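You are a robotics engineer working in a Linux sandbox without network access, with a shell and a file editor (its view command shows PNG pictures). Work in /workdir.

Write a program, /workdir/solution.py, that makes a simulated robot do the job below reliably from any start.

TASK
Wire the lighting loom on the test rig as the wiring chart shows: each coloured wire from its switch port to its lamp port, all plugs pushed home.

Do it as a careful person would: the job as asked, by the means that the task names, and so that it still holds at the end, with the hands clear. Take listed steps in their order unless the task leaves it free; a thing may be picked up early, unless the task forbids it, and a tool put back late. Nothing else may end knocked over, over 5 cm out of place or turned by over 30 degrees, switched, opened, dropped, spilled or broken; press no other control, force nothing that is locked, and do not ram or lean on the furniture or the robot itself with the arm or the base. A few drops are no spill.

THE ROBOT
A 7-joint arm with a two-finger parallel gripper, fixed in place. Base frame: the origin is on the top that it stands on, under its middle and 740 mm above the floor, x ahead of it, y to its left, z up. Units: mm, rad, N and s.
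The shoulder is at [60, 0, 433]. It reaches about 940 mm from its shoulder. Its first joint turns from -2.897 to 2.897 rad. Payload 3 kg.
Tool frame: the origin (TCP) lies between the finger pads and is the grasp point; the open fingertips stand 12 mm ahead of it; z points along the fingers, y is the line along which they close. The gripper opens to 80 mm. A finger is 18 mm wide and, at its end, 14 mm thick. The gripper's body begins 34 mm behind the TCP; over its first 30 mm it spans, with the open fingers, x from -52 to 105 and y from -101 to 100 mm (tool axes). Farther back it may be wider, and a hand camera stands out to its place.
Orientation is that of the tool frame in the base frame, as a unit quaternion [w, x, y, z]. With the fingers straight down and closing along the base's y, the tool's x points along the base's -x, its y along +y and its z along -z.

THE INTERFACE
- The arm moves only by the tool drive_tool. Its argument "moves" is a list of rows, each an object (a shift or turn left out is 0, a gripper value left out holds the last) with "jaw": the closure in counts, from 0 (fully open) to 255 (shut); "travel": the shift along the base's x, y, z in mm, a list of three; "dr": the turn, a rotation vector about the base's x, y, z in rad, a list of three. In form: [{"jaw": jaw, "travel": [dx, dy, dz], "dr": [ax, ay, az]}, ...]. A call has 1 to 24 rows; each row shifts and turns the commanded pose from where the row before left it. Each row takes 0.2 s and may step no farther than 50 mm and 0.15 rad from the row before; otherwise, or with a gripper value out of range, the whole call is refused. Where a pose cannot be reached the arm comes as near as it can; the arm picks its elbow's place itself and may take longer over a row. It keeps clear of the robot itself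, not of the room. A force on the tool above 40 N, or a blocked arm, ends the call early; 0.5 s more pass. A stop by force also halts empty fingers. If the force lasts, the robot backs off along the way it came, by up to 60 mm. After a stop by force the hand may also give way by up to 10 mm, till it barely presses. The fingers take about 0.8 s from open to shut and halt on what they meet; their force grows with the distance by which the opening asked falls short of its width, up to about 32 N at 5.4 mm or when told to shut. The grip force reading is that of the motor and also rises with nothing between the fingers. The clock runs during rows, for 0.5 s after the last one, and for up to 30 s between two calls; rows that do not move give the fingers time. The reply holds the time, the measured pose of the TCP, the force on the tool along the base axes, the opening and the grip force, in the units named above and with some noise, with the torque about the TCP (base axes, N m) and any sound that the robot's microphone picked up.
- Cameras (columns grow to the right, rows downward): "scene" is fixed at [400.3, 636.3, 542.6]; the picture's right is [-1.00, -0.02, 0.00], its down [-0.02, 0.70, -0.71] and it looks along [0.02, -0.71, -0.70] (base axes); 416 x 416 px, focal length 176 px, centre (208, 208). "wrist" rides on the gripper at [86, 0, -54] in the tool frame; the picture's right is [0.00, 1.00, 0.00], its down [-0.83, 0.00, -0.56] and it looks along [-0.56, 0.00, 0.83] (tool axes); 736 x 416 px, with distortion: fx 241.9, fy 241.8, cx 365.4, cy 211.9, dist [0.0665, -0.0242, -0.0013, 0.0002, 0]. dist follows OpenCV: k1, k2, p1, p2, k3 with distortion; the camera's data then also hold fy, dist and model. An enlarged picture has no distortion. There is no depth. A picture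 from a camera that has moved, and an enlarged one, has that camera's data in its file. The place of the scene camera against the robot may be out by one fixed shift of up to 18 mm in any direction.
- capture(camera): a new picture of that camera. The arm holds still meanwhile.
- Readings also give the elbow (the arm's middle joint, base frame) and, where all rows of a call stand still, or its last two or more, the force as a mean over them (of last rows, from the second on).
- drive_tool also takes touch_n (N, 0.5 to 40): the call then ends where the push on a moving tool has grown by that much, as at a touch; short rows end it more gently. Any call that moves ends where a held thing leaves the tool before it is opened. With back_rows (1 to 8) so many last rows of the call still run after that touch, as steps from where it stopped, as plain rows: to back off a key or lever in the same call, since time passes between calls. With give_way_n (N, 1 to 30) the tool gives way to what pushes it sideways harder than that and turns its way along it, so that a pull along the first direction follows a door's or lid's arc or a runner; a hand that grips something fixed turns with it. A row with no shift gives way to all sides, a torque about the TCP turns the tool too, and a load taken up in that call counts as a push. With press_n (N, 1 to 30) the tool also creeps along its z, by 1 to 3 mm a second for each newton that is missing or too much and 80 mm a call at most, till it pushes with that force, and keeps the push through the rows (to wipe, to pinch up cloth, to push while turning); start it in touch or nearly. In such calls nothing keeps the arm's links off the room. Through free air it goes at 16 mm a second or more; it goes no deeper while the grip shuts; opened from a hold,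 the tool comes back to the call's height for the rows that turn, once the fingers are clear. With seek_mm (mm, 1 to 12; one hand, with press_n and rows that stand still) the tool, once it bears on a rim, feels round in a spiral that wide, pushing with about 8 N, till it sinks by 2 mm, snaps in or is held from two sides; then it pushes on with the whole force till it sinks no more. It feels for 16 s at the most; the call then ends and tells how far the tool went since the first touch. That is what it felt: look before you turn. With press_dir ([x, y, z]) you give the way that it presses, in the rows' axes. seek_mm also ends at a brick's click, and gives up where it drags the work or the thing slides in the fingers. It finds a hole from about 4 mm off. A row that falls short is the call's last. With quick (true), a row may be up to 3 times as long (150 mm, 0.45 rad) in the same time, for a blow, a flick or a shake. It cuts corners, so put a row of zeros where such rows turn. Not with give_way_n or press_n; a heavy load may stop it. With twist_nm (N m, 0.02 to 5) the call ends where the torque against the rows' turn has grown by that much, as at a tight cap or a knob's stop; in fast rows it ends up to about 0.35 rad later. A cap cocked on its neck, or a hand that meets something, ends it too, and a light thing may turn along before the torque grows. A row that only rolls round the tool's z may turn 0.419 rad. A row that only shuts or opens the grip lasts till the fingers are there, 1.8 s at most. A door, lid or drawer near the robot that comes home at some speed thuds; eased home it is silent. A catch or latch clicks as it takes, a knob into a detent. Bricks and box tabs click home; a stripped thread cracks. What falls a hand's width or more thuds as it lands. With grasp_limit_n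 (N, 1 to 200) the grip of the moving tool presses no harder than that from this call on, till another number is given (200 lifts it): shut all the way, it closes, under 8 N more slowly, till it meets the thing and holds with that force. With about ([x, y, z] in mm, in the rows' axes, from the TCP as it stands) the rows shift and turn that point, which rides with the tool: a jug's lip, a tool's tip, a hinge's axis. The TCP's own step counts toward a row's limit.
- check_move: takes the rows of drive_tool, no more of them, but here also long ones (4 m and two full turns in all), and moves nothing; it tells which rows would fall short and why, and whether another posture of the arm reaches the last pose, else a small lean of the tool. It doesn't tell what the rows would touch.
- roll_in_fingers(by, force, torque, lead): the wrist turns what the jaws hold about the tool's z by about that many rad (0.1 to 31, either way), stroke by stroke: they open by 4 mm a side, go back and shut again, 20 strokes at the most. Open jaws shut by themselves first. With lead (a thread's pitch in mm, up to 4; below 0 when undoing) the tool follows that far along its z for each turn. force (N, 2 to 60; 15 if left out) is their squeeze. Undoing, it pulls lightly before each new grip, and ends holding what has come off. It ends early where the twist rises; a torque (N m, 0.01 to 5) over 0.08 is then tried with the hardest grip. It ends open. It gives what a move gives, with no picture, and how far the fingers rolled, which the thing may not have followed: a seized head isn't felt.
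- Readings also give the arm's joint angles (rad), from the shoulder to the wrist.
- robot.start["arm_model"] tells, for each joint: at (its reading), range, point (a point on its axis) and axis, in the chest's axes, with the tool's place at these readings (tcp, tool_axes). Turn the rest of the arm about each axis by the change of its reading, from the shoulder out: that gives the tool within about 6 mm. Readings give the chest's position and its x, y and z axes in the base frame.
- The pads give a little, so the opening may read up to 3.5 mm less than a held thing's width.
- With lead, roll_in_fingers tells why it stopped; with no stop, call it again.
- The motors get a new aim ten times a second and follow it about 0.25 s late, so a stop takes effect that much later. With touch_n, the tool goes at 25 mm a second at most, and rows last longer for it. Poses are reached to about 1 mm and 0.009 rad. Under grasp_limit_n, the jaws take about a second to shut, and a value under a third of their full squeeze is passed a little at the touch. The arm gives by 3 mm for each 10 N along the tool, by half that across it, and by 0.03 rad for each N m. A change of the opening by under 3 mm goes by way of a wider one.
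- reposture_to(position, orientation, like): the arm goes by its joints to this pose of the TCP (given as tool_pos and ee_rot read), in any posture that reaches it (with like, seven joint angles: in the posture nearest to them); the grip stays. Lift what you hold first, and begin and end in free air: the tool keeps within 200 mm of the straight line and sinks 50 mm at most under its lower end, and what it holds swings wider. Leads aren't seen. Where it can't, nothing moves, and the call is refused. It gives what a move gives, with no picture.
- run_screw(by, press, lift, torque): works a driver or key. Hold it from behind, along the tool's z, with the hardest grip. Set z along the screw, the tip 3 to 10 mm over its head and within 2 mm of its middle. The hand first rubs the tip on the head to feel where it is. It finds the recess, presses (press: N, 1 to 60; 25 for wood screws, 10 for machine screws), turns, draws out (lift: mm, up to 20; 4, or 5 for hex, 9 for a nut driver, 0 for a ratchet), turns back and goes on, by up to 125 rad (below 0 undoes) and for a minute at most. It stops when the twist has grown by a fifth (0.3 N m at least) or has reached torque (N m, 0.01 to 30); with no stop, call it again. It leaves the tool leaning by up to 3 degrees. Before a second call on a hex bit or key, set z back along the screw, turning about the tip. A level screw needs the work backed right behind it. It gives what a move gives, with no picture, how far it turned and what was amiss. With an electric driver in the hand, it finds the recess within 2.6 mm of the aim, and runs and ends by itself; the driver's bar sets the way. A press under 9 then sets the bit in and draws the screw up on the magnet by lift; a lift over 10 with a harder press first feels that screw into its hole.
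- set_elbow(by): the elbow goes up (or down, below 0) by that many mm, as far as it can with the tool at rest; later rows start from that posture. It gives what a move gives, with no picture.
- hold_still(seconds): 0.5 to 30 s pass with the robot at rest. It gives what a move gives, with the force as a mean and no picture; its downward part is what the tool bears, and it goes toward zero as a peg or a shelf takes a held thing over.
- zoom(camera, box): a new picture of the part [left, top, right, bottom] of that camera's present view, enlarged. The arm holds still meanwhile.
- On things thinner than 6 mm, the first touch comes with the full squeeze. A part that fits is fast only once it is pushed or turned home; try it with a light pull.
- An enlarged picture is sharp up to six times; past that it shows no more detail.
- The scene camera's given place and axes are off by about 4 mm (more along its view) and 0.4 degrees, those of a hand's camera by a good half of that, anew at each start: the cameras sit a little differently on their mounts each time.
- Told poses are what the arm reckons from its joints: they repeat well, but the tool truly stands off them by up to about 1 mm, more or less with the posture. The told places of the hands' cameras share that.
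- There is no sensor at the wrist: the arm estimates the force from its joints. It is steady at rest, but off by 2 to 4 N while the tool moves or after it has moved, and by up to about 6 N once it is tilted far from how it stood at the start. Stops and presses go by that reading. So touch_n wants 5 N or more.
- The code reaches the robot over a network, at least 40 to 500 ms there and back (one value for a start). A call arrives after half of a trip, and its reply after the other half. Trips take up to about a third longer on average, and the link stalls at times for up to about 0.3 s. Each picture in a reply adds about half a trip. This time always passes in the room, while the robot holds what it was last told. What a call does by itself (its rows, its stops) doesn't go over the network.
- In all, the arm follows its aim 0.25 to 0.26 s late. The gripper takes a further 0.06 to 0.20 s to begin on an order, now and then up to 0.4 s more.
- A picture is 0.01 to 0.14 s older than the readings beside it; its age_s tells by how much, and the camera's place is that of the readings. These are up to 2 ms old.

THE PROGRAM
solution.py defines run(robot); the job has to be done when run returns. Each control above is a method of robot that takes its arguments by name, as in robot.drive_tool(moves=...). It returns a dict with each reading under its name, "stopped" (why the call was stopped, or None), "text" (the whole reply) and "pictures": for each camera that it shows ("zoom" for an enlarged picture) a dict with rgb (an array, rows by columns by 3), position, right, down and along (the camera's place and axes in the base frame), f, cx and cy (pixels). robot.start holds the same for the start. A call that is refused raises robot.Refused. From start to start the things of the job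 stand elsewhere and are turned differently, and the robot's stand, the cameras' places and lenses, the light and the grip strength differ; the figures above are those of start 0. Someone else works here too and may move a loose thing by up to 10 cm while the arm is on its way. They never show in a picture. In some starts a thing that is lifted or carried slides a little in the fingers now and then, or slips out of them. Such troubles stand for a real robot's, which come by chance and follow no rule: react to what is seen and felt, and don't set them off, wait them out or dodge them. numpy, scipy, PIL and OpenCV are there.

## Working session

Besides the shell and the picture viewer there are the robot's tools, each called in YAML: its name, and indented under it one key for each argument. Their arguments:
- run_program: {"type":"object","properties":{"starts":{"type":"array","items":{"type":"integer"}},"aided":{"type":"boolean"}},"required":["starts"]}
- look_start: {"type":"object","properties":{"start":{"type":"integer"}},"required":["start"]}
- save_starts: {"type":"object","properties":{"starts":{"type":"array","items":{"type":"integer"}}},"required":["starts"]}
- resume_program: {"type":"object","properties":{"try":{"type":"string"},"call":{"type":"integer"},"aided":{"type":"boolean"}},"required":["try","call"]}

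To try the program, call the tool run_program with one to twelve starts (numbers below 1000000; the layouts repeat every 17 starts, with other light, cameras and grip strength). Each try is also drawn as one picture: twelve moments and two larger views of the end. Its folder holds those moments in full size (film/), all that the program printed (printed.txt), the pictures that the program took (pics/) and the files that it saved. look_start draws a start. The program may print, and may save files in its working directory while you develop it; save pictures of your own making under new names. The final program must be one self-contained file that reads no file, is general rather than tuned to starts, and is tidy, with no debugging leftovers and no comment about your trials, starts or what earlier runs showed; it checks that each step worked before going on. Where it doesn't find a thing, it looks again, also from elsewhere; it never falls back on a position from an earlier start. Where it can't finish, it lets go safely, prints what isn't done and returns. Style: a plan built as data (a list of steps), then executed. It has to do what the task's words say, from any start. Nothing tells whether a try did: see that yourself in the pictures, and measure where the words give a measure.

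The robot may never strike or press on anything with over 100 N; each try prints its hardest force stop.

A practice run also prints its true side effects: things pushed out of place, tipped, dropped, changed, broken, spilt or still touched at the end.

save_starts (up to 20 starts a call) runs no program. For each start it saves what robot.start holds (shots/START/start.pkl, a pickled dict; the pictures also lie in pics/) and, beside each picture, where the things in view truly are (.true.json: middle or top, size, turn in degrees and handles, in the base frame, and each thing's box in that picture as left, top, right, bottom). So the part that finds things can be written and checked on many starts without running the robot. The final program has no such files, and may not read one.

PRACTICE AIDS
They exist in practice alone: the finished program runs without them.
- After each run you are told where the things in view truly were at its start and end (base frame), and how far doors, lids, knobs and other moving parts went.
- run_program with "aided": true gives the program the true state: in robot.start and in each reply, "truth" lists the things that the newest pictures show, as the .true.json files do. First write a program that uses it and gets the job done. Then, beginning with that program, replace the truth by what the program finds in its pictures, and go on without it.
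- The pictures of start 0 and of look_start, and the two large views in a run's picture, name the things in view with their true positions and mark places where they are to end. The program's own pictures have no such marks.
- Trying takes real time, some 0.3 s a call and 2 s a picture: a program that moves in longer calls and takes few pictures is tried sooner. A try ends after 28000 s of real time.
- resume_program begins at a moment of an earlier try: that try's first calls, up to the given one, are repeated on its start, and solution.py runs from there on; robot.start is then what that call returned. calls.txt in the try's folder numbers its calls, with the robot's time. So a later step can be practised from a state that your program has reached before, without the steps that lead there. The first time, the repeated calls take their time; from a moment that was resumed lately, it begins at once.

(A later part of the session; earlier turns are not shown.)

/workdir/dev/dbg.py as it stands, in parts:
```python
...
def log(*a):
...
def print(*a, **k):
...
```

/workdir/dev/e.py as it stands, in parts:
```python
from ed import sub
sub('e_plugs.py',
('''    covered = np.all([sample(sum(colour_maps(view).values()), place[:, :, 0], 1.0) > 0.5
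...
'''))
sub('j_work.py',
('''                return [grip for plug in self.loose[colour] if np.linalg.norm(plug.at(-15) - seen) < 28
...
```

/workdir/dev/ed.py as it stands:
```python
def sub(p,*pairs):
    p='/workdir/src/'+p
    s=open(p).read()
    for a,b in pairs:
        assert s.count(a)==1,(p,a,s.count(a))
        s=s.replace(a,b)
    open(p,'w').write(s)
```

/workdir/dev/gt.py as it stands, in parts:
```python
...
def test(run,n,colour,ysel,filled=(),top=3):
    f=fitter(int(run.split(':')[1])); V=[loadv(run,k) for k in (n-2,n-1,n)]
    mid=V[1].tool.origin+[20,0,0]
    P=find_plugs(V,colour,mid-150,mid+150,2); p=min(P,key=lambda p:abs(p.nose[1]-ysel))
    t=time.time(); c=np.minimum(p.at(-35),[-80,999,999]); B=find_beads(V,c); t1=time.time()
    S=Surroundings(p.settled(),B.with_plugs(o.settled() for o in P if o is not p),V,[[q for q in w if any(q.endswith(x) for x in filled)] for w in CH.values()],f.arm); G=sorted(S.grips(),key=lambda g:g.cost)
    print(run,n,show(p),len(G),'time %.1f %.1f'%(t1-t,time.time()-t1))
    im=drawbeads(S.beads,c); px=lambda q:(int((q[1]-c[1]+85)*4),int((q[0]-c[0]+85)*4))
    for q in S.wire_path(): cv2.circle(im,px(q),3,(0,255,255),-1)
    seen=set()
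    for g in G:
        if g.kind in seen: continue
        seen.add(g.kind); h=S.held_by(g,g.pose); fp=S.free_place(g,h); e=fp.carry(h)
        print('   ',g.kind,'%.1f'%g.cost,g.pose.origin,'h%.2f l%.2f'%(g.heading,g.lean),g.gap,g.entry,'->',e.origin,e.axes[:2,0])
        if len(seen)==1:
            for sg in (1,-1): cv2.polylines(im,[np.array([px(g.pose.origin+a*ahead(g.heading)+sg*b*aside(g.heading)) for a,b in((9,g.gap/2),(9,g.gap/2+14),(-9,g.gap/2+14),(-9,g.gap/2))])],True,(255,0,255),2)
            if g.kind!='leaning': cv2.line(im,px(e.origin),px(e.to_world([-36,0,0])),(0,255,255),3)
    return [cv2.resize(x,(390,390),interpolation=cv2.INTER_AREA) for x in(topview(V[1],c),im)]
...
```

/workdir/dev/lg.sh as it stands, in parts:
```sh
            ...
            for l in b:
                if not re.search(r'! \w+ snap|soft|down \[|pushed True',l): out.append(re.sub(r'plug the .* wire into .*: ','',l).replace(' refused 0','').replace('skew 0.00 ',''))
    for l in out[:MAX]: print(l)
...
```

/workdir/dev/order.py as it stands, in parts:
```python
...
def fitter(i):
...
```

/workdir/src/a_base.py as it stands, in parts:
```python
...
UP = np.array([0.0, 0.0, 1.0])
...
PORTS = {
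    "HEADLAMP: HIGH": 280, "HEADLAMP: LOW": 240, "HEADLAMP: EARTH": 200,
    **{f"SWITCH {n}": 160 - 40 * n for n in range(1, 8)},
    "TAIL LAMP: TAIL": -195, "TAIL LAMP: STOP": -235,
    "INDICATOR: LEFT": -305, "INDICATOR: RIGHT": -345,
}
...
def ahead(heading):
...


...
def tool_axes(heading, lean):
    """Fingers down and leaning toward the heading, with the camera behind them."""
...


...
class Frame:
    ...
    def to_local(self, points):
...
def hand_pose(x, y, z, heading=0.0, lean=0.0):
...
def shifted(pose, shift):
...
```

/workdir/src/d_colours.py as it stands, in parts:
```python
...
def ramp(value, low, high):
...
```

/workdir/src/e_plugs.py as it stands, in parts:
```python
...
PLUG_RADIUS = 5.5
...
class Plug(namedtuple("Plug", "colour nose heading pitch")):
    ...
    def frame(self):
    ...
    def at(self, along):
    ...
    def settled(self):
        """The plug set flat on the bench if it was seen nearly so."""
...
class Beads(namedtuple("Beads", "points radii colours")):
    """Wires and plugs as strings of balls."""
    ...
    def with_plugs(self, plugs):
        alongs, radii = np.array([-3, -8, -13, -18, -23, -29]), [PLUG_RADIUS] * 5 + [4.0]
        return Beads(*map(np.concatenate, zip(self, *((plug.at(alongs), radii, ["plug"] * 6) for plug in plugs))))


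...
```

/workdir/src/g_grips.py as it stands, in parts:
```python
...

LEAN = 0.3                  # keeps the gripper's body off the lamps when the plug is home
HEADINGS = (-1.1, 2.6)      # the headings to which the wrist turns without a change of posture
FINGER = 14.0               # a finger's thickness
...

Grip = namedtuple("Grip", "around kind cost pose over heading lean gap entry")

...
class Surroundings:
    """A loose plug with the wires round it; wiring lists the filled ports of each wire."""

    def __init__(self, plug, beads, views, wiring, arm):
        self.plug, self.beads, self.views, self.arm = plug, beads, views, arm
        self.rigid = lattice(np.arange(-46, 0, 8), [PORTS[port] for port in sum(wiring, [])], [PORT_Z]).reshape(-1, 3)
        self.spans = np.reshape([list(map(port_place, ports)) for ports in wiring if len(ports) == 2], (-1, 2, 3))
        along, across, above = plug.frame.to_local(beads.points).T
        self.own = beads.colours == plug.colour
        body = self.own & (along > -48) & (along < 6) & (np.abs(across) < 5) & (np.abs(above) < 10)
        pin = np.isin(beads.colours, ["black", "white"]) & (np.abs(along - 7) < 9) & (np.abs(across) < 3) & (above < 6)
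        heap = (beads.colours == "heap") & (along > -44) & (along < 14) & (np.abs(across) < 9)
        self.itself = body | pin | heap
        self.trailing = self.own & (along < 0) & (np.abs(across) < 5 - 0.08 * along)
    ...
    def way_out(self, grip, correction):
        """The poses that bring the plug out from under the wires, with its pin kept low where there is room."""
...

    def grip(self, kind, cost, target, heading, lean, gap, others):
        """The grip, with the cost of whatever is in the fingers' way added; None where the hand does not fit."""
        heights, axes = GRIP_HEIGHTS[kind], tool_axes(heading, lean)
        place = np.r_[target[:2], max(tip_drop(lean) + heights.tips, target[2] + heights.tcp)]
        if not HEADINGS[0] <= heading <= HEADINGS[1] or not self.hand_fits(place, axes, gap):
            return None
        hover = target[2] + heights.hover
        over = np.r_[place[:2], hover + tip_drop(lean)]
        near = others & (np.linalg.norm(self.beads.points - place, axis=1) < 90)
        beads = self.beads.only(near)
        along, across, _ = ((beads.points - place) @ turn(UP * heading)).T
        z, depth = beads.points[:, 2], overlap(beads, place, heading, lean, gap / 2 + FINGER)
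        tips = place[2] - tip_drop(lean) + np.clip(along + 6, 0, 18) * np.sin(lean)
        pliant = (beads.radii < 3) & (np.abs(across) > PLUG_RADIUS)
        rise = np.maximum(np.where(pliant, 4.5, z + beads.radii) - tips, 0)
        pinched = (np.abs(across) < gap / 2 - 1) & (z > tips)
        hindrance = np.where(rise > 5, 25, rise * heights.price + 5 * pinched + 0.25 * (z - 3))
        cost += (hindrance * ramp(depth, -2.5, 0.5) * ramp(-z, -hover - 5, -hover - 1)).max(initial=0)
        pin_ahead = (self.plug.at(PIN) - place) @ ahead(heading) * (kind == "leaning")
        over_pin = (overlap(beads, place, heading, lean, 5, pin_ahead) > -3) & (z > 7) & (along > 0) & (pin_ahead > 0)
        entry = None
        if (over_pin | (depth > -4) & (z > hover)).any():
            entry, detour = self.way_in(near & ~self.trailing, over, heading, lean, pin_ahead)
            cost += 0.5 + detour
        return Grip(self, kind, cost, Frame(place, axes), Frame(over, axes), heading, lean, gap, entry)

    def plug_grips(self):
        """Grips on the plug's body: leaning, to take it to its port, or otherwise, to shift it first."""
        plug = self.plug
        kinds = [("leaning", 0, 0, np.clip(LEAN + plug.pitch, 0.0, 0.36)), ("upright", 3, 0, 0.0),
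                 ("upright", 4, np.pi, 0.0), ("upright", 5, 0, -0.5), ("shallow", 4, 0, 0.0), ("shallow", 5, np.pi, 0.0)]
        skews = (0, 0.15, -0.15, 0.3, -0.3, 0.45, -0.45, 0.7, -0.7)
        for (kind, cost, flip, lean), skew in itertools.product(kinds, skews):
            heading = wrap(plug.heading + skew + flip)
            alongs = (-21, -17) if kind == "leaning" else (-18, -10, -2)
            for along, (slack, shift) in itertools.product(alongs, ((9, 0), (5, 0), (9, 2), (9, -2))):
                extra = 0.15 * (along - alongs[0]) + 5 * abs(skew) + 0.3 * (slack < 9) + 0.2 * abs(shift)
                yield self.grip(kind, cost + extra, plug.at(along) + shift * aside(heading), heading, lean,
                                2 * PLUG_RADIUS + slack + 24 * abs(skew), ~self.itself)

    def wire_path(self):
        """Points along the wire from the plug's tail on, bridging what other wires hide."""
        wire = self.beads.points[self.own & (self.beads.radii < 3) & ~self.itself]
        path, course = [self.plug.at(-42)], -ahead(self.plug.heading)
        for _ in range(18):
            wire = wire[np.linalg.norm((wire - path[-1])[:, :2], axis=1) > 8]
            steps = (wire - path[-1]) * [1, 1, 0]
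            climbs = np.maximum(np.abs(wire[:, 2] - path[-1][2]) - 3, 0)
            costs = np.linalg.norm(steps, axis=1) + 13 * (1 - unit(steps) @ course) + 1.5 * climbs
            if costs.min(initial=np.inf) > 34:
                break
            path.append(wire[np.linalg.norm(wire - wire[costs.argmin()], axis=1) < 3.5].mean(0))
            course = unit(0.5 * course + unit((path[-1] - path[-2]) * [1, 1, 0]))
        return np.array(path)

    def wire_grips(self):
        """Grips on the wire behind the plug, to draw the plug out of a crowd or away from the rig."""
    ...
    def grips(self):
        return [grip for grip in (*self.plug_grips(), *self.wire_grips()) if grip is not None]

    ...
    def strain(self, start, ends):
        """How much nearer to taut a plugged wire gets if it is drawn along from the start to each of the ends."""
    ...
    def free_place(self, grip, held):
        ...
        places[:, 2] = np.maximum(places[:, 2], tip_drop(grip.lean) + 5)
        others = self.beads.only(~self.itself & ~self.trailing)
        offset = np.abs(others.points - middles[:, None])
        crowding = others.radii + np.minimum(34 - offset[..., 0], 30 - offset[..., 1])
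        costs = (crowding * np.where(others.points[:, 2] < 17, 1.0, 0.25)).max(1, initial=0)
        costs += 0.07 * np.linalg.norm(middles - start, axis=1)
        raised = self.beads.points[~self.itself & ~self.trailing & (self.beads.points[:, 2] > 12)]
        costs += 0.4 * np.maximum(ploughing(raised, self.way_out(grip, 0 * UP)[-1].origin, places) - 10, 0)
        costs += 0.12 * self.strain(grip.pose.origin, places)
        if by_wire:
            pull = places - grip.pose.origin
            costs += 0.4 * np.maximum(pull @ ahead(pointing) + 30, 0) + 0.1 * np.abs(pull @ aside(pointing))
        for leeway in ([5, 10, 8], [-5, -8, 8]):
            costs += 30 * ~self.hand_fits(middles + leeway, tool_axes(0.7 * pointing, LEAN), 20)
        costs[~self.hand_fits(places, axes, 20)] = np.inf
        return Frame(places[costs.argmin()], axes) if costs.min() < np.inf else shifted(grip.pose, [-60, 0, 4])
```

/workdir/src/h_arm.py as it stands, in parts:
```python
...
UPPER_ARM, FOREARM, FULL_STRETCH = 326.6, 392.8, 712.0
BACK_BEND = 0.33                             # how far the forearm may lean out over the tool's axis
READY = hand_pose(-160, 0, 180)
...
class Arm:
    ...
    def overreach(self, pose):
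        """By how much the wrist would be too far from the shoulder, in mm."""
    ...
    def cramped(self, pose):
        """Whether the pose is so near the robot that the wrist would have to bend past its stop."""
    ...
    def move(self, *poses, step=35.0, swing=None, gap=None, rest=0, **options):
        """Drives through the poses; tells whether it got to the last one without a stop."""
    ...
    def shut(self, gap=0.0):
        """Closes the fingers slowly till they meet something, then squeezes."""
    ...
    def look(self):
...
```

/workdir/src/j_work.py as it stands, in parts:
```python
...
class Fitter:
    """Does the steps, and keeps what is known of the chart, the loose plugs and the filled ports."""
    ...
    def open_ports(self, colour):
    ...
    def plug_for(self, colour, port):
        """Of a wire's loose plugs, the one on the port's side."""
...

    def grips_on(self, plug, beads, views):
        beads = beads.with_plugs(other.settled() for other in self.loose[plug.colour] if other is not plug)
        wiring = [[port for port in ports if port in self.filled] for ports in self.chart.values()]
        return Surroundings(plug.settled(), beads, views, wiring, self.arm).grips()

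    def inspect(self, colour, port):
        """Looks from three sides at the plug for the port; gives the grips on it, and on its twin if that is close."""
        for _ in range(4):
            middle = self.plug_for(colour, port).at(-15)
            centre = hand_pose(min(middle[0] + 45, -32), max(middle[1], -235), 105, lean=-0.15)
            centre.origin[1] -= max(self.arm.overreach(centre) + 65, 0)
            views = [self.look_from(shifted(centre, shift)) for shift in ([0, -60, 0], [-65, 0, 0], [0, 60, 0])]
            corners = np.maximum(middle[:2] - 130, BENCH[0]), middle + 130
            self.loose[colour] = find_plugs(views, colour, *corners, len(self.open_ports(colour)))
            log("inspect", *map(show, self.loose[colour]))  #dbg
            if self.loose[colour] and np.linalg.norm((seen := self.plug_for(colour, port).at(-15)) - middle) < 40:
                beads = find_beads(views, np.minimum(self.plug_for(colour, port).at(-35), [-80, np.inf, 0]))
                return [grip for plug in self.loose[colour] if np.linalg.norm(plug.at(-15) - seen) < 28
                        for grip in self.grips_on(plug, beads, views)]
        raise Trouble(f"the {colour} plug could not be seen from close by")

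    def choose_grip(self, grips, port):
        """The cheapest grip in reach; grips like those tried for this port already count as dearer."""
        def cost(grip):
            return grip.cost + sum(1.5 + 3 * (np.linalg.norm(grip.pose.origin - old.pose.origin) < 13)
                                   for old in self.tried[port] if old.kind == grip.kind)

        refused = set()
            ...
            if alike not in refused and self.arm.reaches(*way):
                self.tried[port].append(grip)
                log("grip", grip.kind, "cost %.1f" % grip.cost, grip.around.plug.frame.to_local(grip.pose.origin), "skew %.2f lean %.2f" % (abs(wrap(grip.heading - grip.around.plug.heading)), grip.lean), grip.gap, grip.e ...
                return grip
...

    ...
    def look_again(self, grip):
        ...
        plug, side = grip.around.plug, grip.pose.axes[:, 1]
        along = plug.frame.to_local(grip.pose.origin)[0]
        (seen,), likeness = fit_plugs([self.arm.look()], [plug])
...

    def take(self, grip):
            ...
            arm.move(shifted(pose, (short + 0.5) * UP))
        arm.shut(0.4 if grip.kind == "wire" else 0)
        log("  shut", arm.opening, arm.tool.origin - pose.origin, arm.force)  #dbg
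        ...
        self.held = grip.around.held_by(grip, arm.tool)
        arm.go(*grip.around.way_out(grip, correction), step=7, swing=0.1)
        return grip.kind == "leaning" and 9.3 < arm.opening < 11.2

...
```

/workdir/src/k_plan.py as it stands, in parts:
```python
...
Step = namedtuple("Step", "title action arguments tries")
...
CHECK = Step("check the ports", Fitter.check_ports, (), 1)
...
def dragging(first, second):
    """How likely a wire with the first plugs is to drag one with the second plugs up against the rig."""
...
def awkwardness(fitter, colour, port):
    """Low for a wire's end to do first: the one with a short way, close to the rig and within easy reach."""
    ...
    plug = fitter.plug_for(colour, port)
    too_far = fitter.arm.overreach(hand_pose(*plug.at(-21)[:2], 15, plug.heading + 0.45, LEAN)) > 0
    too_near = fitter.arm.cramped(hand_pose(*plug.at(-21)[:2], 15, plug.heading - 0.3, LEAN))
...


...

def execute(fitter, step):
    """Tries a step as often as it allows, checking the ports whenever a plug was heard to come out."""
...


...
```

```bash
cd /workdir/dev; python3 - <<'E'
from ed import sub
sub('j_work.py',('''            return grip.cost + sum(1.5 + 3 * (np.linalg.norm(grip.pose.origin - old.pose.origin) < 13)
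                                   for old in self.tried[port] if old.kind == grip.kind)
''','''            return grip.cost + sum(1.5 + 3 * (np.linalg.norm(grip.pose.origin - place) < 13)
                                   for kind, place in self.tried[port] if kind == grip.kind)
'''),('self.tried[port].append(grip)','self.tried[port].append((grip.kind, grip.pose.origin))'))
E
cd ..; N=0 dev/lg.sh 19 36 38 39 41 42 45 46 47 | grep '###'; N=48 dev/lg.sh 19 49 | sed 's/plug the .* wire into//' | cut -c1-100
```

```text
##### 019_start36 red ora whi bla bla whi | 
##### 019_start38 bla ora ora ora ora | TROUBLE:3 LAID:8 STRAI:1
##### 019_start39 whi yel ora gre gre red whi | STRAI:1
##### 019_start41 yel red gre ora | LAID:3
##### 019_start42 red blu red ora yel | 
##### 019_start45 bla red bla blu yel gre red ora ora gre gre gre | TROUBLE:2 LAID:2 STRAI:1  pop:1
##### 019_start46 red whi blu blu bla bla bla bla bla | TROUBLE:3 LAID:2
##### 019_start47 ora bla yel red gre bla blu red blu gre yel whi whi ora ora | TROUBLE:1 LAID:7
##### 019_start49 red bla red ora ora ora ora ora yel yel whi gre bla whi blu blu ora ora ora ora or
[29] ===== orange INDICATOR: RIGHT 149.5 [0.7 0.7 -0.3 2.4 0.8 -0.1 0.4]
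[32] inspect ora(-130,-270,5.1 h19 p0.03) ora(-116,-309,5.1 h19 p0.02)
[32] grip upright cost 5.0 [-18. 0. 10.5] lean -0.50 20.0 None
[33] shut 10.2 [0.1 0.3 -0.4] [-0.5 -0.2 1.5]
[33] LAID ora(-75,-280,9.2 h0 p0.00)
[36] inspect ora(-77,-278,4.9 h14 p0.02) ora(-121,-268,5.7 h2 p0.02)
[36] grip shallow cost 4.2 [-18. -0. 10.8] lean 0.00 20.0 None
[37] shut 9.9 [0.5 0.2 0.1] [0.1 -0.6 0.7]
[37] LAID ora(-61,-258,7.9 h0 p0.00)
[40] inspect ora(-64,-254,7.7 h10 p-0.23) ora(-115,-268,5.6 h-9 p0.03)
[40] grip upright cost 5.5 [-10. -0. 7.7] lean 0.00 20.0 [0. -16. 0.]
[41] recheck 0.83 -3.72 0.01
[41] ! TOUCH10 None [-123.7 -270.3 15.7] [-0.3 -0. 0.8]
[41] shut 9.9 [-0.6 0.2 2.6] [0. -1. 0.2]
[41] ! TOUCH5 None [-86.1 -197.9 23.4] [-0.1 -0.6 0.2]
[41] LAID ora(-75,-198,13.1 h0 p0.00)
[44] inspect ora(-59,-225,5.8 h-21 p-0.01) ora(-74,-198,7.4 h9 p-0.01)
[44] grip shallow cost 16.4 [-2. -0. 10.8] skew 0.30 lean 0.00 27.2 [-12. -24. 0.]
[45] shut 9.9 [-0.1 -0.5 0.7] [-0.3 0.8 3.5]
[45] LAID ora(-60,-161,7.7 h0 p0.00)
[45] TROUBLE RIGHT no good grip was had on the orange plug
[45] ===== orange INDICATOR: RIGHT 303.8 [0.2 0.5 -0. 2.6 0.8 0. 0.2]
[48] inspect ora(-130,-168,2.4 h13 p0.03) ora(-74,-143,5.9 h28 p0.10)
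[51] inspect ora(-61,-159,5.0 h1 p0.08) ora(-72,-143,6.4 h25 p-0.08)
[54] inspect ora(-61,-159,5.8 h3 p0.03) ora(-73,-143,6.4 h26 p-0.02)
[54] grip leaning cost 26.7 [-21. 0. 9.8] lean 0.30 20.0 [24. 4. 0.]
[55] recheck 0.74 3.24 0.13
[55] ! TOUCH5 None [-82.2 -156.2 25.5] [-0.2 0.4 0.5]
[55] TROUBLE RIGHT a finger came down on something
[55] ===== orange INDICATOR: RIGHT 384.5 [0.4 0.6 -0. 2.7 0.6 -0.4 0.5]
[58] inspect ora(-60,-158,4.9 h4 p0.04) ora(-72,-144,5.8 h25 p-0.04)
[58] grip leaning cost 28.0 [-20.4 1.9 9.8] skew 0.30 lean 0.30 27.2 [0. 12. 0.]
[59] shut 20.8 [0.1 0.4 -0.3] [-0.8 -0. -0.3]
[59] LAID ora(-61,-126,10.5 h0 p0.00)
[62] inspect ora(-48,-127,5.9 h14 p0.04) ora(-61,-115,6.7 h30 p-0.08)
[62] grip leaning cost 25.0 [-21. 0. 9.8] lean 0.30 20.0 None
[63] recheck 0.74 3.28 0.16
[63] ! TOUCH5 None [-69.3 -129.1 24.7] [0.4 0. 0.6]
[63] TROUBLE RIGHT a finger came down on something
[63] ===== orange INDICATOR: RIGHT 480.7 [0.5 0.6 -0.3 2.7 0.1 -0.4 0.7]
[66] inspect ora(-47,-128,5.3 h13 p0.05) ora(-60,-116,6.2 h30 p-0.06)
[66] grip upright cost 28.8 [-18. -0. 7.7] skew 0.15 lean 0.00 23.6 None
[67] ! TOUCH5 None [-63.7 -131.5 23.4] [-0.4 0.4 1.3]
[67] TROUBLE RIGHT a finger came down on something
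[67] ===== orange INDICATOR: RIGHT 500.6 [0. 0.5 0. 2.6 -0.1 0. 0.8]
[70] inspect ora(-60,-116,6.0 h30 p-0.07) ora(-47,-128,5.0 h13 p0.04)
[70] grip leaning cost 25.0 [-21. 0. 9.8] lean 0.30 20.0 None
[71] recheck 0.75 3.0 0.15
checks 33 overlap min 0.81 dx -1.5 3.4
```

```bash
cd /workdir; cat > dev/sm.py <<'E'
import sys,re,glob
run=int(sys.argv[1])
for d in sorted(glob.glob('/workdir/runs/%03d_start*'%run),key=lambda d:int(d.split('start')[1])):
    if len(sys.argv)>2 and d.split('start')[1] not in sys.argv[2:]: continue
    out=[]; last=''
    for l in open(d+'/log.txt'):
        n=l[1:l.index(']')]; w=l.split()
        if '=====' in l:
            name=w[2][:3]+(w[4] if w[3]=='SWITCH' else 'L')
            if not out or out[-1][0]!=name: out.append([name])
        elif not out: continue
        elif w[1]=='inspect': last=n+':'+'/'.join('%s,%s,%s'%m for m in re.findall(r'\((-?\d+),(-?\d+),\S+ h(-?\d+)',l))
        elif w[1]=='grip': out[-1].append('%s %s%d%s'%(last,w[2][0].upper(),float(w[4]),'~'*('SLIDE' in l)))
        elif 'TROUBLE' in l: out[-1].append('!'+w[-1][:5])
        elif w[1]=='survey': out[-1].append('srv')
        else:
            for k in (' pop','FORCE','SHAKE','thud','RESEAT','no snap'):
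                if k in l: out[-1].append(k.strip().upper())
    print('#',d.split('start')[1],' '.join(b[0] if len(b)==2 else '['+' '.join(b)+']' for b in out))
E
python3 dev/sm.py 19 35 38 41 44 45 46 47;  python3 dev/sm.py 18 27 30 21 24 22
```

```text
# 35 redL yel3 whiL whi4 bla1 blaL bluL gre5 red6 [ora7 62:-177,-203,8/-177,-194,-2 W12 66:-181,-185,13/-243,-173,-4 L0] oraL blu2 greL [yelL 89:-13,-49,1 W27 POP 93:-57,-53,26 L22] [gre5 srv 115:-42,-44,9 L0]
# 38 blaL [oraL 22:-100,-291,16/-89,-331,16 U5 26:-171,-251,37/-132,-300,14 U5 36:-219,-240,3 S6 40:-219,-240,3 U4 !plug 44:-219,-237,2 S5 48:-220,-236,-10/-218,-213,11 L26 !somet 52:-219,-236,-9/-217,-213,11 L26 !somet 56:-218,-225,-6/-219,-203,12 S28 60:-172,-205,4/-201,-234,-24 S8 64:-176,-243,-8/-174,-210,6 U9]
# 41 yel3 redL [gre5 27:-76,-65,-12/-86,-74,16 W7 31:-91,-76,19/-138,-52,-0 L0] [oraL 36:-153,-305,13/-163,-264,13 U5 40:-159,-264,-3/-111,-279,10 S4]
# 44 blaL yel3 gre5 redL bla1 [bluL 42:-113,276,26/-104,235,28 L2 !somet 46:-113,275,26/-104,235,28 S4 50:-107,291,11/-104,234,29 L0] [oraL 55:-58,-271,4/-55,-314,4 U3 59:-58,-273,3/-63,-241,11 W13 63:-86,-280,0/-86,-244,13 S6 67:-86,-280,0/-87,-244,13 U3 !plug 71:-77,-280,1/-85,-243,16 L3] greL red6 yelL whi4 [ora7 96:-54,-225,53 U7 100:-58,-168,50 S19 104:-115,-139,53 S6 108:-136,-153,46 S4 !plug 112:-205,-95,37 L6] [blu2 117:-92,226,21 S5 121:-88,191,-6 L0] whiL
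# 45 bla1 redL blaL bluL yel3 gre5 red6 ora7 [oraL 60:-125,-345,-55 W11 64:-168,-276,-42 L0] [greL 72:-12,-55,12 W12 !plug 76:-13,-47,33 W12 !somet 80:-15,-47,42 W16 POP]
# 46 redL whi4 blu2 bluL [bla1 37:-91,118,-8 S7 !somet 41:-109,94,-3 W7 45:-160,91,0/-95,97,-25 L0] [blaL 50:-96,99,-38 U10 !moved 54:-74,113,-44 L16 !somet 58:-87,94,-35 S11]
# 47 [oraL 17:-77,-303,-7/-82,-345,-8 U3 21:-81,-303,-6/-107,-270,16 L3] blaL yel3 redL gre5 bla1 bluL [red6 59:-9,-174,-50 W9 63:-33,-181,-9 L0] blu2 [greL 76:-11,-66,40 W8 80:-55,-117,21 L0] yelL whi4 whiL [ora7 103:-65,-242,57 S8 107:-55,-186,46 W9 111:-77,-160,61 W10 115:-106,-139,22 W9 !plug]
# 21 yelL yel3 whi4 whiL redL [red6 42:-53,-175,-23 S5 46:-60,-116,8 L0] gre5 [greL 56:-119,-132,6 W8 60:-174,-207,-35 L1] blu2 bluL [blaL 75:-53,165,-36/-27,199,-36 W9 79:-56,171,-22/-66,231,-21 S6 83:-56,171,-21/-58,209,-11 L0] bla1 [oraL 93:-89,-331,16/-101,-290,16 U3 97:-101,-290,16/-139,-248,38 L3] [ora7 102:-135,-239,26 L3 !moved 106:-138,-231,84 L2]
# 22 gre5 greL whi4 whiL [blu2 37:-66,285,11/-58,243,11 S5 41:-88,280,-1/-133,233,3 L0] bluL [bla1 51:-128,144,0/-112,169,-7 S15 55:-71,132,2/-104,177,-7 L1] blaL yel3 yelL [red6 75:-153,-86,-3/-140,-111,1 W7 79:-140,-111,2/-223,-76,-5 L0] [redL 84:-140,-111,2 W8 88:-205,-139,-5 L0] oraL ora7
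# 24 oraL ora7 redL red6 yel3 yelL whiL whi4 bluL [blu2 62:-157,196,-2 L6 !moved 66:-155,181,-41 U5 70:-180,188,-49 L1] [bla1 78:-153,-32,-29/-155,116,-5 S4 82:-190,10,-3/-156,117,1 L0] blaL [gre5 92:-64,-71,35/-73,-62,0 L6 !moved 96:-64,-71,35/-73,-62,1 W7 103:-127,-72,-4/-63,-72,34 L1] [greL 108:-111,-58,-13 L1 !somet 112:-96,-32,-5 L1]
# 27 blaL bla1 [bluL 27:-112,278,26/-100,236,29 S5 31:-105,294,12/-100,236,30 L0] [blu2 36:-89,229,23 W7 40:-114,198,-1 S6 44:-110,186,-10 L0] yel3 yelL gre5 greL [redL 69:-98,-184,-17/-111,-212,-14 W8 73:-99,-183,-16/-169,-219,6 L0] red6 whi4 whiL oraL [ora7 98:-57,-270,3 L4 !sent 101:-57,-270,3 W7 108:-109,-222,47 L2]
# 30 blaL bla1 [bluL 27:-130,239,-16/-144,199,-6 L0 NO SNAP] blu2 redL red6 yel3 yelL whi4 whiL gre5 [greL 72:-19,-83,47 W12 76:-66,-89,8 L1] oraL ora7
```

```bash
cd /workdir/dev; python3 - <<'E'
from ed import sub
sub('h_arm.py',('BACK_BEND = 0.33 ','BACK_BEND = 0.35 '))
sub('g_grips.py',('''LEAN = 0.3                  # keeps the gripper's body off the lamps when the plug is home
''','''LEAN = 0.3                  # keeps the gripper's body off the tall lamps when the plug is home
LEAST_LEANS = {port: 0.0 if "SWITCH" in port else 0.1 if "INDICATOR" in port else LEAN for port in PORTS}
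'''),('"around kind cost pose over heading lean gap entry")','"around kind cost pose over heading lean gap entry slide")'),
('''    """A loose plug with the wires round it; wiring lists the filled ports of each wire."""

    def __init__(self, plug, beads, views, wiring, arm):
        self.plug, self.beads, self.views, self.arm = plug, beads, views, arm
''','''    """A loose plug for a port, with its twin and the wires round it; wiring lists the filled ports of each wire."""

    def __init__(self, plug, port, twins, beads, views, wiring, arm):
        beads = beads.with_plugs(twins)
        self.plug, self.twins, self.beads, self.views, self.arm = plug, twins, beads, views, arm
        self.least_lean = LEAST_LEANS[port]
'''),('''    def grip(self, kind, cost, target, heading, lean, gap, others):''','''    def grip(self, kind, cost, target, heading, lean, gap, others, slide=0 * UP):'''),
('heading, lean, gap, entry)\n','heading, lean, gap, entry, slide)\n'),
('''        kinds = [("leaning", 0, 0, np.clip(LEAN + plug.pitch, 0.0, 0.36)), ("upright", 3, 0, 0.0),
                 ("upright", 4, np.pi, 0.0), ("upright", 5, 0, -0.5), ("shallow", 4, 0, 0.0), ("shallow", 5, np.pi, 0.0)]
''','''        leans = np.unique(np.clip(np.array([LEAN, self.least_lean]) + plug.pitch, 0.0, 0.36))[::-1]
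        kinds = [*(("leaning", 1.5 * rank, 0, lean) for rank, lean in enumerate(leans)),
                 ("upright", 4, 0, 0.0), ("upright", 5, np.pi, 0.0), ("upright", 6, 0, -0.5),
                 ("shallow", 4.5, 0, 0.0), ("shallow", 5.5, np.pi, 0.0)]
'''),('''    def wire_path(self):''','''    def sliding_grips(self):
        """Grips that come down ahead of the plug and slide back along it, pushing away what lies beside it."""
        plug = self.plug
        if plug.at(-5)[2] < PLUG_RADIUS + 3:
            kinds = ("upright", 9, 0.0), ("upright", 9.5, LEAN), ("shallow", 10, 0.0)
            for (kind, cost, lean), along, skew in itertools.product(kinds, (10, 18, 26), (0, 0.2, -0.2)):
                way = (along + 10) * ahead(plug.heading)
                yield self.grip(kind, cost + 0.05 * along + 5 * abs(skew), plug.at(-10) + way, plug.heading + skew,
                                lean, 2 * PLUG_RADIUS + 6 + 24 * abs(skew), ~self.itself, -way)

    def wire_path(self):'''),
('''        return [grip for grip in (*self.plug_grips(), *self.wire_grips()) if grip is not None]''',
'''        return [grip for grip in (*self.plug_grips(), *self.sliding_grips(), *self.wire_grips()) if grip is not None]'''),
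('''        costs += 0.12 * self.strain(grip.pose.origin, places)
''','''        costs += 0.12 * self.strain(grip.pose.origin, places)
        for twin in self.twins:
            before, after = twin.frame.to_local(start)[1], twin.frame.to_local(middles)[:, 1]
            costs += 12 * ramp(-np.sign(before) * after, -30, 0) * (not by_wire)
'''),('tool_axes(0.7 * pointing, LEAN), 20)','tool_axes(0.7 * pointing, self.least_lean + 0.03), 20)'))
sub('e_plugs.py',('''        alongs, radii = np.array([-3, -8, -13, -18, -23, -29]), [PLUG_RADIUS] * 5 + [4.0]
        return Beads(*map(np.concatenate, zip(self, *((plug.at(alongs), radii, ["plug"] * 6) for plug in plugs))))''',
'''        alongs, radii = np.array([10, 5, -4, -9, -14, -19, -23, -29]), [3.0] * 2 + [PLUG_RADIUS] * 5 + [4.0]
        return Beads(*map(np.concatenate, zip(self, *((plug.at(alongs), radii, ["plug"] * 8) for plug in plugs))))'''))
sub('j_work.py',('''    def grips_on(self, plug, beads, views):
        beads = beads.with_plugs(other.settled() for other in self.loose[plug.colour] if other is not plug)
        wiring = [[port for port in ports if port in self.filled] for ports in self.chart.values()]
        return Surroundings(plug.settled(), beads, views, wiring, self.arm).grips()
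''','''    def grips_on(self, plug, port, beads, views):
        twins = [other.settled() for other in self.loose[plug.colour] if other is not plug]
        wiring = [[end for end in ends if end in self.filled] for ends in self.chart.values()]
        return Surroundings(plug.settled(), port, twins, beads, views, wiring, self.arm).grips()
'''),('self.grips_on(plug, beads, views)]','self.grips_on(plug, port, beads, views)]'),
('along = plug.frame.to_local(grip.pose.origin)[0]','along = plug.frame.to_local(grip.pose.origin + grip.slide)[0]'),
('"refused", len(refused))  #dbg','"refused", len(refused), "SLIDE" * int(grip.slide.any()))  #dbg'),
('''        arm.shut(0.4 if''','''        if grip.slide.any():
            arm.move(shifted(arm.aim, grip.slide), step=3, touch_n=7)
            arm.look()  #dbg
        arm.shut(0.4 if'''),('way_out(grip, correction)','way_out(grip, correction + grip.slide)'))
s=open('/workdir/src/k_plan.py').read()
a=s.index('    too_far ='); b=s.index('def execute(')
s=s[:a]+'''    x, y, _ = plug.at(-21)
    too_far = fitter.arm.overreach(hand_pose(x, y, 15, plug.heading + 0.45, LEAN)) > 0
    if too_far or fitter.arm.cramped(hand_pose(x, y, 14, plug.heading - 0.45, LEAST_LEANS[port])):
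        return 1000 + abs(y)
    return abs(PORTS[port] - y) - 300 * ramp(plug.nose[0], -55, -25)


def hindrance(fitter, first, second):
    """How much harder the second wire's plugs are to get at once the first wire is moved and plugged in."""
    if not fitter.loose[first] or not fitter.loose[second]:
        return 0.0
    total = 8 * dragging(fitter.loose[first], fitter.loose[second])
    for port, plug in itertools.product(fitter.open_ports(first), fitter.loose[second]):
        start, goal = fitter.plug_for(first, port).nose[1], PORTS[port]
        x, y, _ = plug.at(-15)
        way = np.sign(goal - start)
        beneath = 1 - ramp(abs(goal - y), 25, 45)
        swept = ramp(way * (y - start), -30, 0) * ramp(way * (goal - y), -40, 60)
        total += beneath * (0.7 + 2.5 * ramp(x, -80, -50))
        total += swept * 1.5 * (1 + ramp(-x, 100, 150) + ramp(x, -70, -45))
    return total


def wiring_plan(fitter):
    """A step for each open port, with the wires in an order that buries none of them under several others."""
    colours = [colour for colour in fitter.chart if fitter.open_ports(colour)]
    costs = {pair: hindrance(fitter, *pair) for pair in itertools.permutations(colours, 2)}

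    def burial(order):
        return sum(sum(costs[earlier, colour] for earlier in order[:k]) ** 2 for k, colour in enumerate(order))

    plan = []
    for colour in min(itertools.permutations(colours), key=burial):
        ports = sorted(fitter.open_ports(colour), key=lambda port: awkwardness(fitter, colour, port))
        plan += [Step(f"plug the {colour} wire into {port}", Fitter.connect, (colour, port), 5) for port in ports]
    return plan + [CHECK]


'''+s[b:]
open('/workdir/src/k_plan.py','w').write(s)
s=open('gt.py').read()
s=s.replace("B.with_plugs(o.settled() for o in P if o is not p),V","CH[colour][1],[o.settled() for o in P if o is not p],B,V").replace("if g.kind in seen","if (g.kind,g.slide.any()) in seen or len(seen)>2").replace("seen.add(g.kind)","seen.add((g.kind,g.slide.any()))").replace("print('   ',g.kind,","print('   ',g.kind+'~'*int(g.slide.any()),")
open('gt.py','w').write(s)
E
python3 order.py; python3 gt.py 19:49,32,orange,-270,STOP,6 19:49,54,orange,-159,STOP,6 19:49,66,orange,-128,STOP,6 19:38,40,orange,-240 19:38,48,orange,-236 18:18,112,green,-59,6,7,3,4,TAIL | cut -c1-110; cd ..; ./build.sh
```

```text
0 bla1 blaL redL red6 gre5 greL yel3 yelL whi4 whiL bluL blu2 oraL ora7
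1 redL red6 ora7 oraL gre5 greL yel3 yelL whiL whi4 bla1 blaL bluL blu2
2 bla1 blaL whi4 whiL gre5 greL redL red6 yel3 yelL blu2 bluL oraL ora7
3 bla1 blaL whi4 whiL bluL blu2 yel3 yelL gre5 greL red6 redL oraL ora7
4 blaL bla1 yelL yel3 whi4 whiL redL red6 gre5 greL ora7 oraL blu2 bluL
5 gre5 greL red6 redL yel3 yelL whi4 whiL bluL blu2 bla1 blaL oraL ora7
6 redL red6 oraL ora7 gre5 greL yel3 yelL bla1 blaL bluL blu2 whi4 whiL
7 redL red6 ora7 oraL gre5 greL yel3 yelL whiL whi4 bla1 blaL bluL blu2
8 redL red6 gre5 greL yel3 yelL whiL whi4 bla1 blaL oraL ora7 blu2 bluL
9 bla1 blaL whiL whi4 redL red6 gre5 greL ora7 oraL yel3 yelL bluL blu2
10 blaL bla1 bluL blu2 gre5 greL redL red6 oraL ora7 yel3 yelL whi4 whiL
11 bla1 blaL bluL blu2 redL red6 ora7 oraL gre5 greL yel3 yelL whi4 whiL
12 blu2 bluL bla1 blaL whi4 whiL redL red6 yel3 yelL gre5 greL ora7 oraL
13 blaL bla1 bluL blu2 redL red6 gre5 greL yel3 yelL whi4 whiL ora7 oraL
14 whi4 whiL bla1 blaL oraL ora7 redL red6 gre5 greL bluL blu2 yel3 yelL
15 blaL bla1 red6 redL yelL yel3 whi4 whiL gre5 greL ora7 oraL bluL blu2
16 bluL blu2 blaL bla1 redL red6 yel3 yelL ora7 oraL gre5 greL whi4 whiL
19:49 32 ora(-130,-270,5.1 h19 p0.03) 360 time 0.7 0.1
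    shallow 4.5 [-146.56 -275.48   16.3 ] h0.33 l0.00 20.0 None -> [ -64.72 -262.51    7.5 ] [ 1. -0.]
    upright 8.0 [-146.56 -275.48   13.2 ] h0.33 l0.00 16.0 None -> [ -64.72 -262.51    9.3 ] [ 1. -0.]
    upright~ 9.5 [-120.06 -266.42   13.2 ] h0.33 l0.00 17.0 None -> [-109.15 -242.09    9.3 ] [ 0.97 -0.24]
19:49 54 ora(-61,-159,5.9 h3 p0.03) 250 time 0.7 2.0
    upright~ 10.4 [ -42.62 -157.98   15.32] h0.05 l0.30 17.0 None -> [-113.02 -235.14    9.3 ] [ 0.97 -0.24]
    leaning 26.7 [ -81.58 -159.84   15.32] h0.05 l0.30 20.0 [24.  4.  0.] -> [-60.58 -99.55   9.3 ] [1. 0.]
    upright 30.8 [ -78.58 -159.69   13.2 ] h0.05 l0.00 20.0 [20. 16.  0.] -> [-60.58 -99.55   9.3 ] [ 1. -0.]
19:49 66 ora(-47,-128,5.3 h13 p0.05) 131 time 0.6 0.5
    leaning 25.0 [ -67.43 -132.81   15.32] h0.23 l0.30 20.0 None -> [ -60.   -159.42    9.3 ] [ 1. -0.]
    upright 29.8 [ -64.51 -132.11   13.2 ] h0.08 l0.00 23.6 None -> [ -60.   -159.42    9.3 ] [1. 0.]
    shallow 30.2 [ -64.51 -132.11   16.3 ] h0.08 l0.00 23.6 None -> [ -60.   -159.42    7.5 ] [1. 0.]
19:38 40 ora(-219,-240,13.5 h3 p0.05) 475 time 0.6 0.2
    leaning 0.0 [-239.8  -240.58   20.67] h0.05 l0.35 20.0 None -> [-222.83 -240.27   13.  ] [1. 0.]
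    upright 4.0 [-236.81 -240.43   20.83] h0.05 l0.00 20.0 None -> [-222.83 -240.27   10.47] [1. 0.]
    shallow 4.5 [-236.81 -240.43   23.83] h0.05 l0.00 20.0 None -> [-222.83 -240.27    8.31] [1. 0.]
19:38 48 ora(-220,-236,5.7 h-10 p0.05) 547 time 0.6 0.6
    upright~ 10.3 [-194.13 -240.     13.2 ] h-0.17 l0.00 17.0 None -> [-150.92 -176.57    9.3 ] [-0.83  0.56]
    shallow~ 11.3 [-194.13 -240.     16.3 ] h-0.17 l0.00 17.0 None -> [-150.92 -176.57    7.5 ] [-0.83  0.56]
    wire 22.7 [-288.57 -226.15   12.3 ] h0.02 l0.00 12 None -> [-245.   -189.04   10.2 ] [1. 0.]
18:18 112 gre(-68,-59,5.7 h53 p-0.00) 161 time 0.6 0.8
    wire 24.4 [-115.31  -99.64   14.66] h0.96 l0.35 12 None -> [-138.43  -68.85   10.2 ] [0.99 0.16]
    leaning 28.2 [-80.86 -75.98  15.32] h0.77 l0.30 23.6 [-28.  28.   0.] -> [-62.25 -11.19   9.3 ] [1. 0.]
    upright 33.7 [-79.05 -73.59  13.2 ] h0.47 l0.00 30.8 [-16.  36.   0.] -> [-62.25 -11.19   9.3 ] [1. 0.]
1559 solution.py
```

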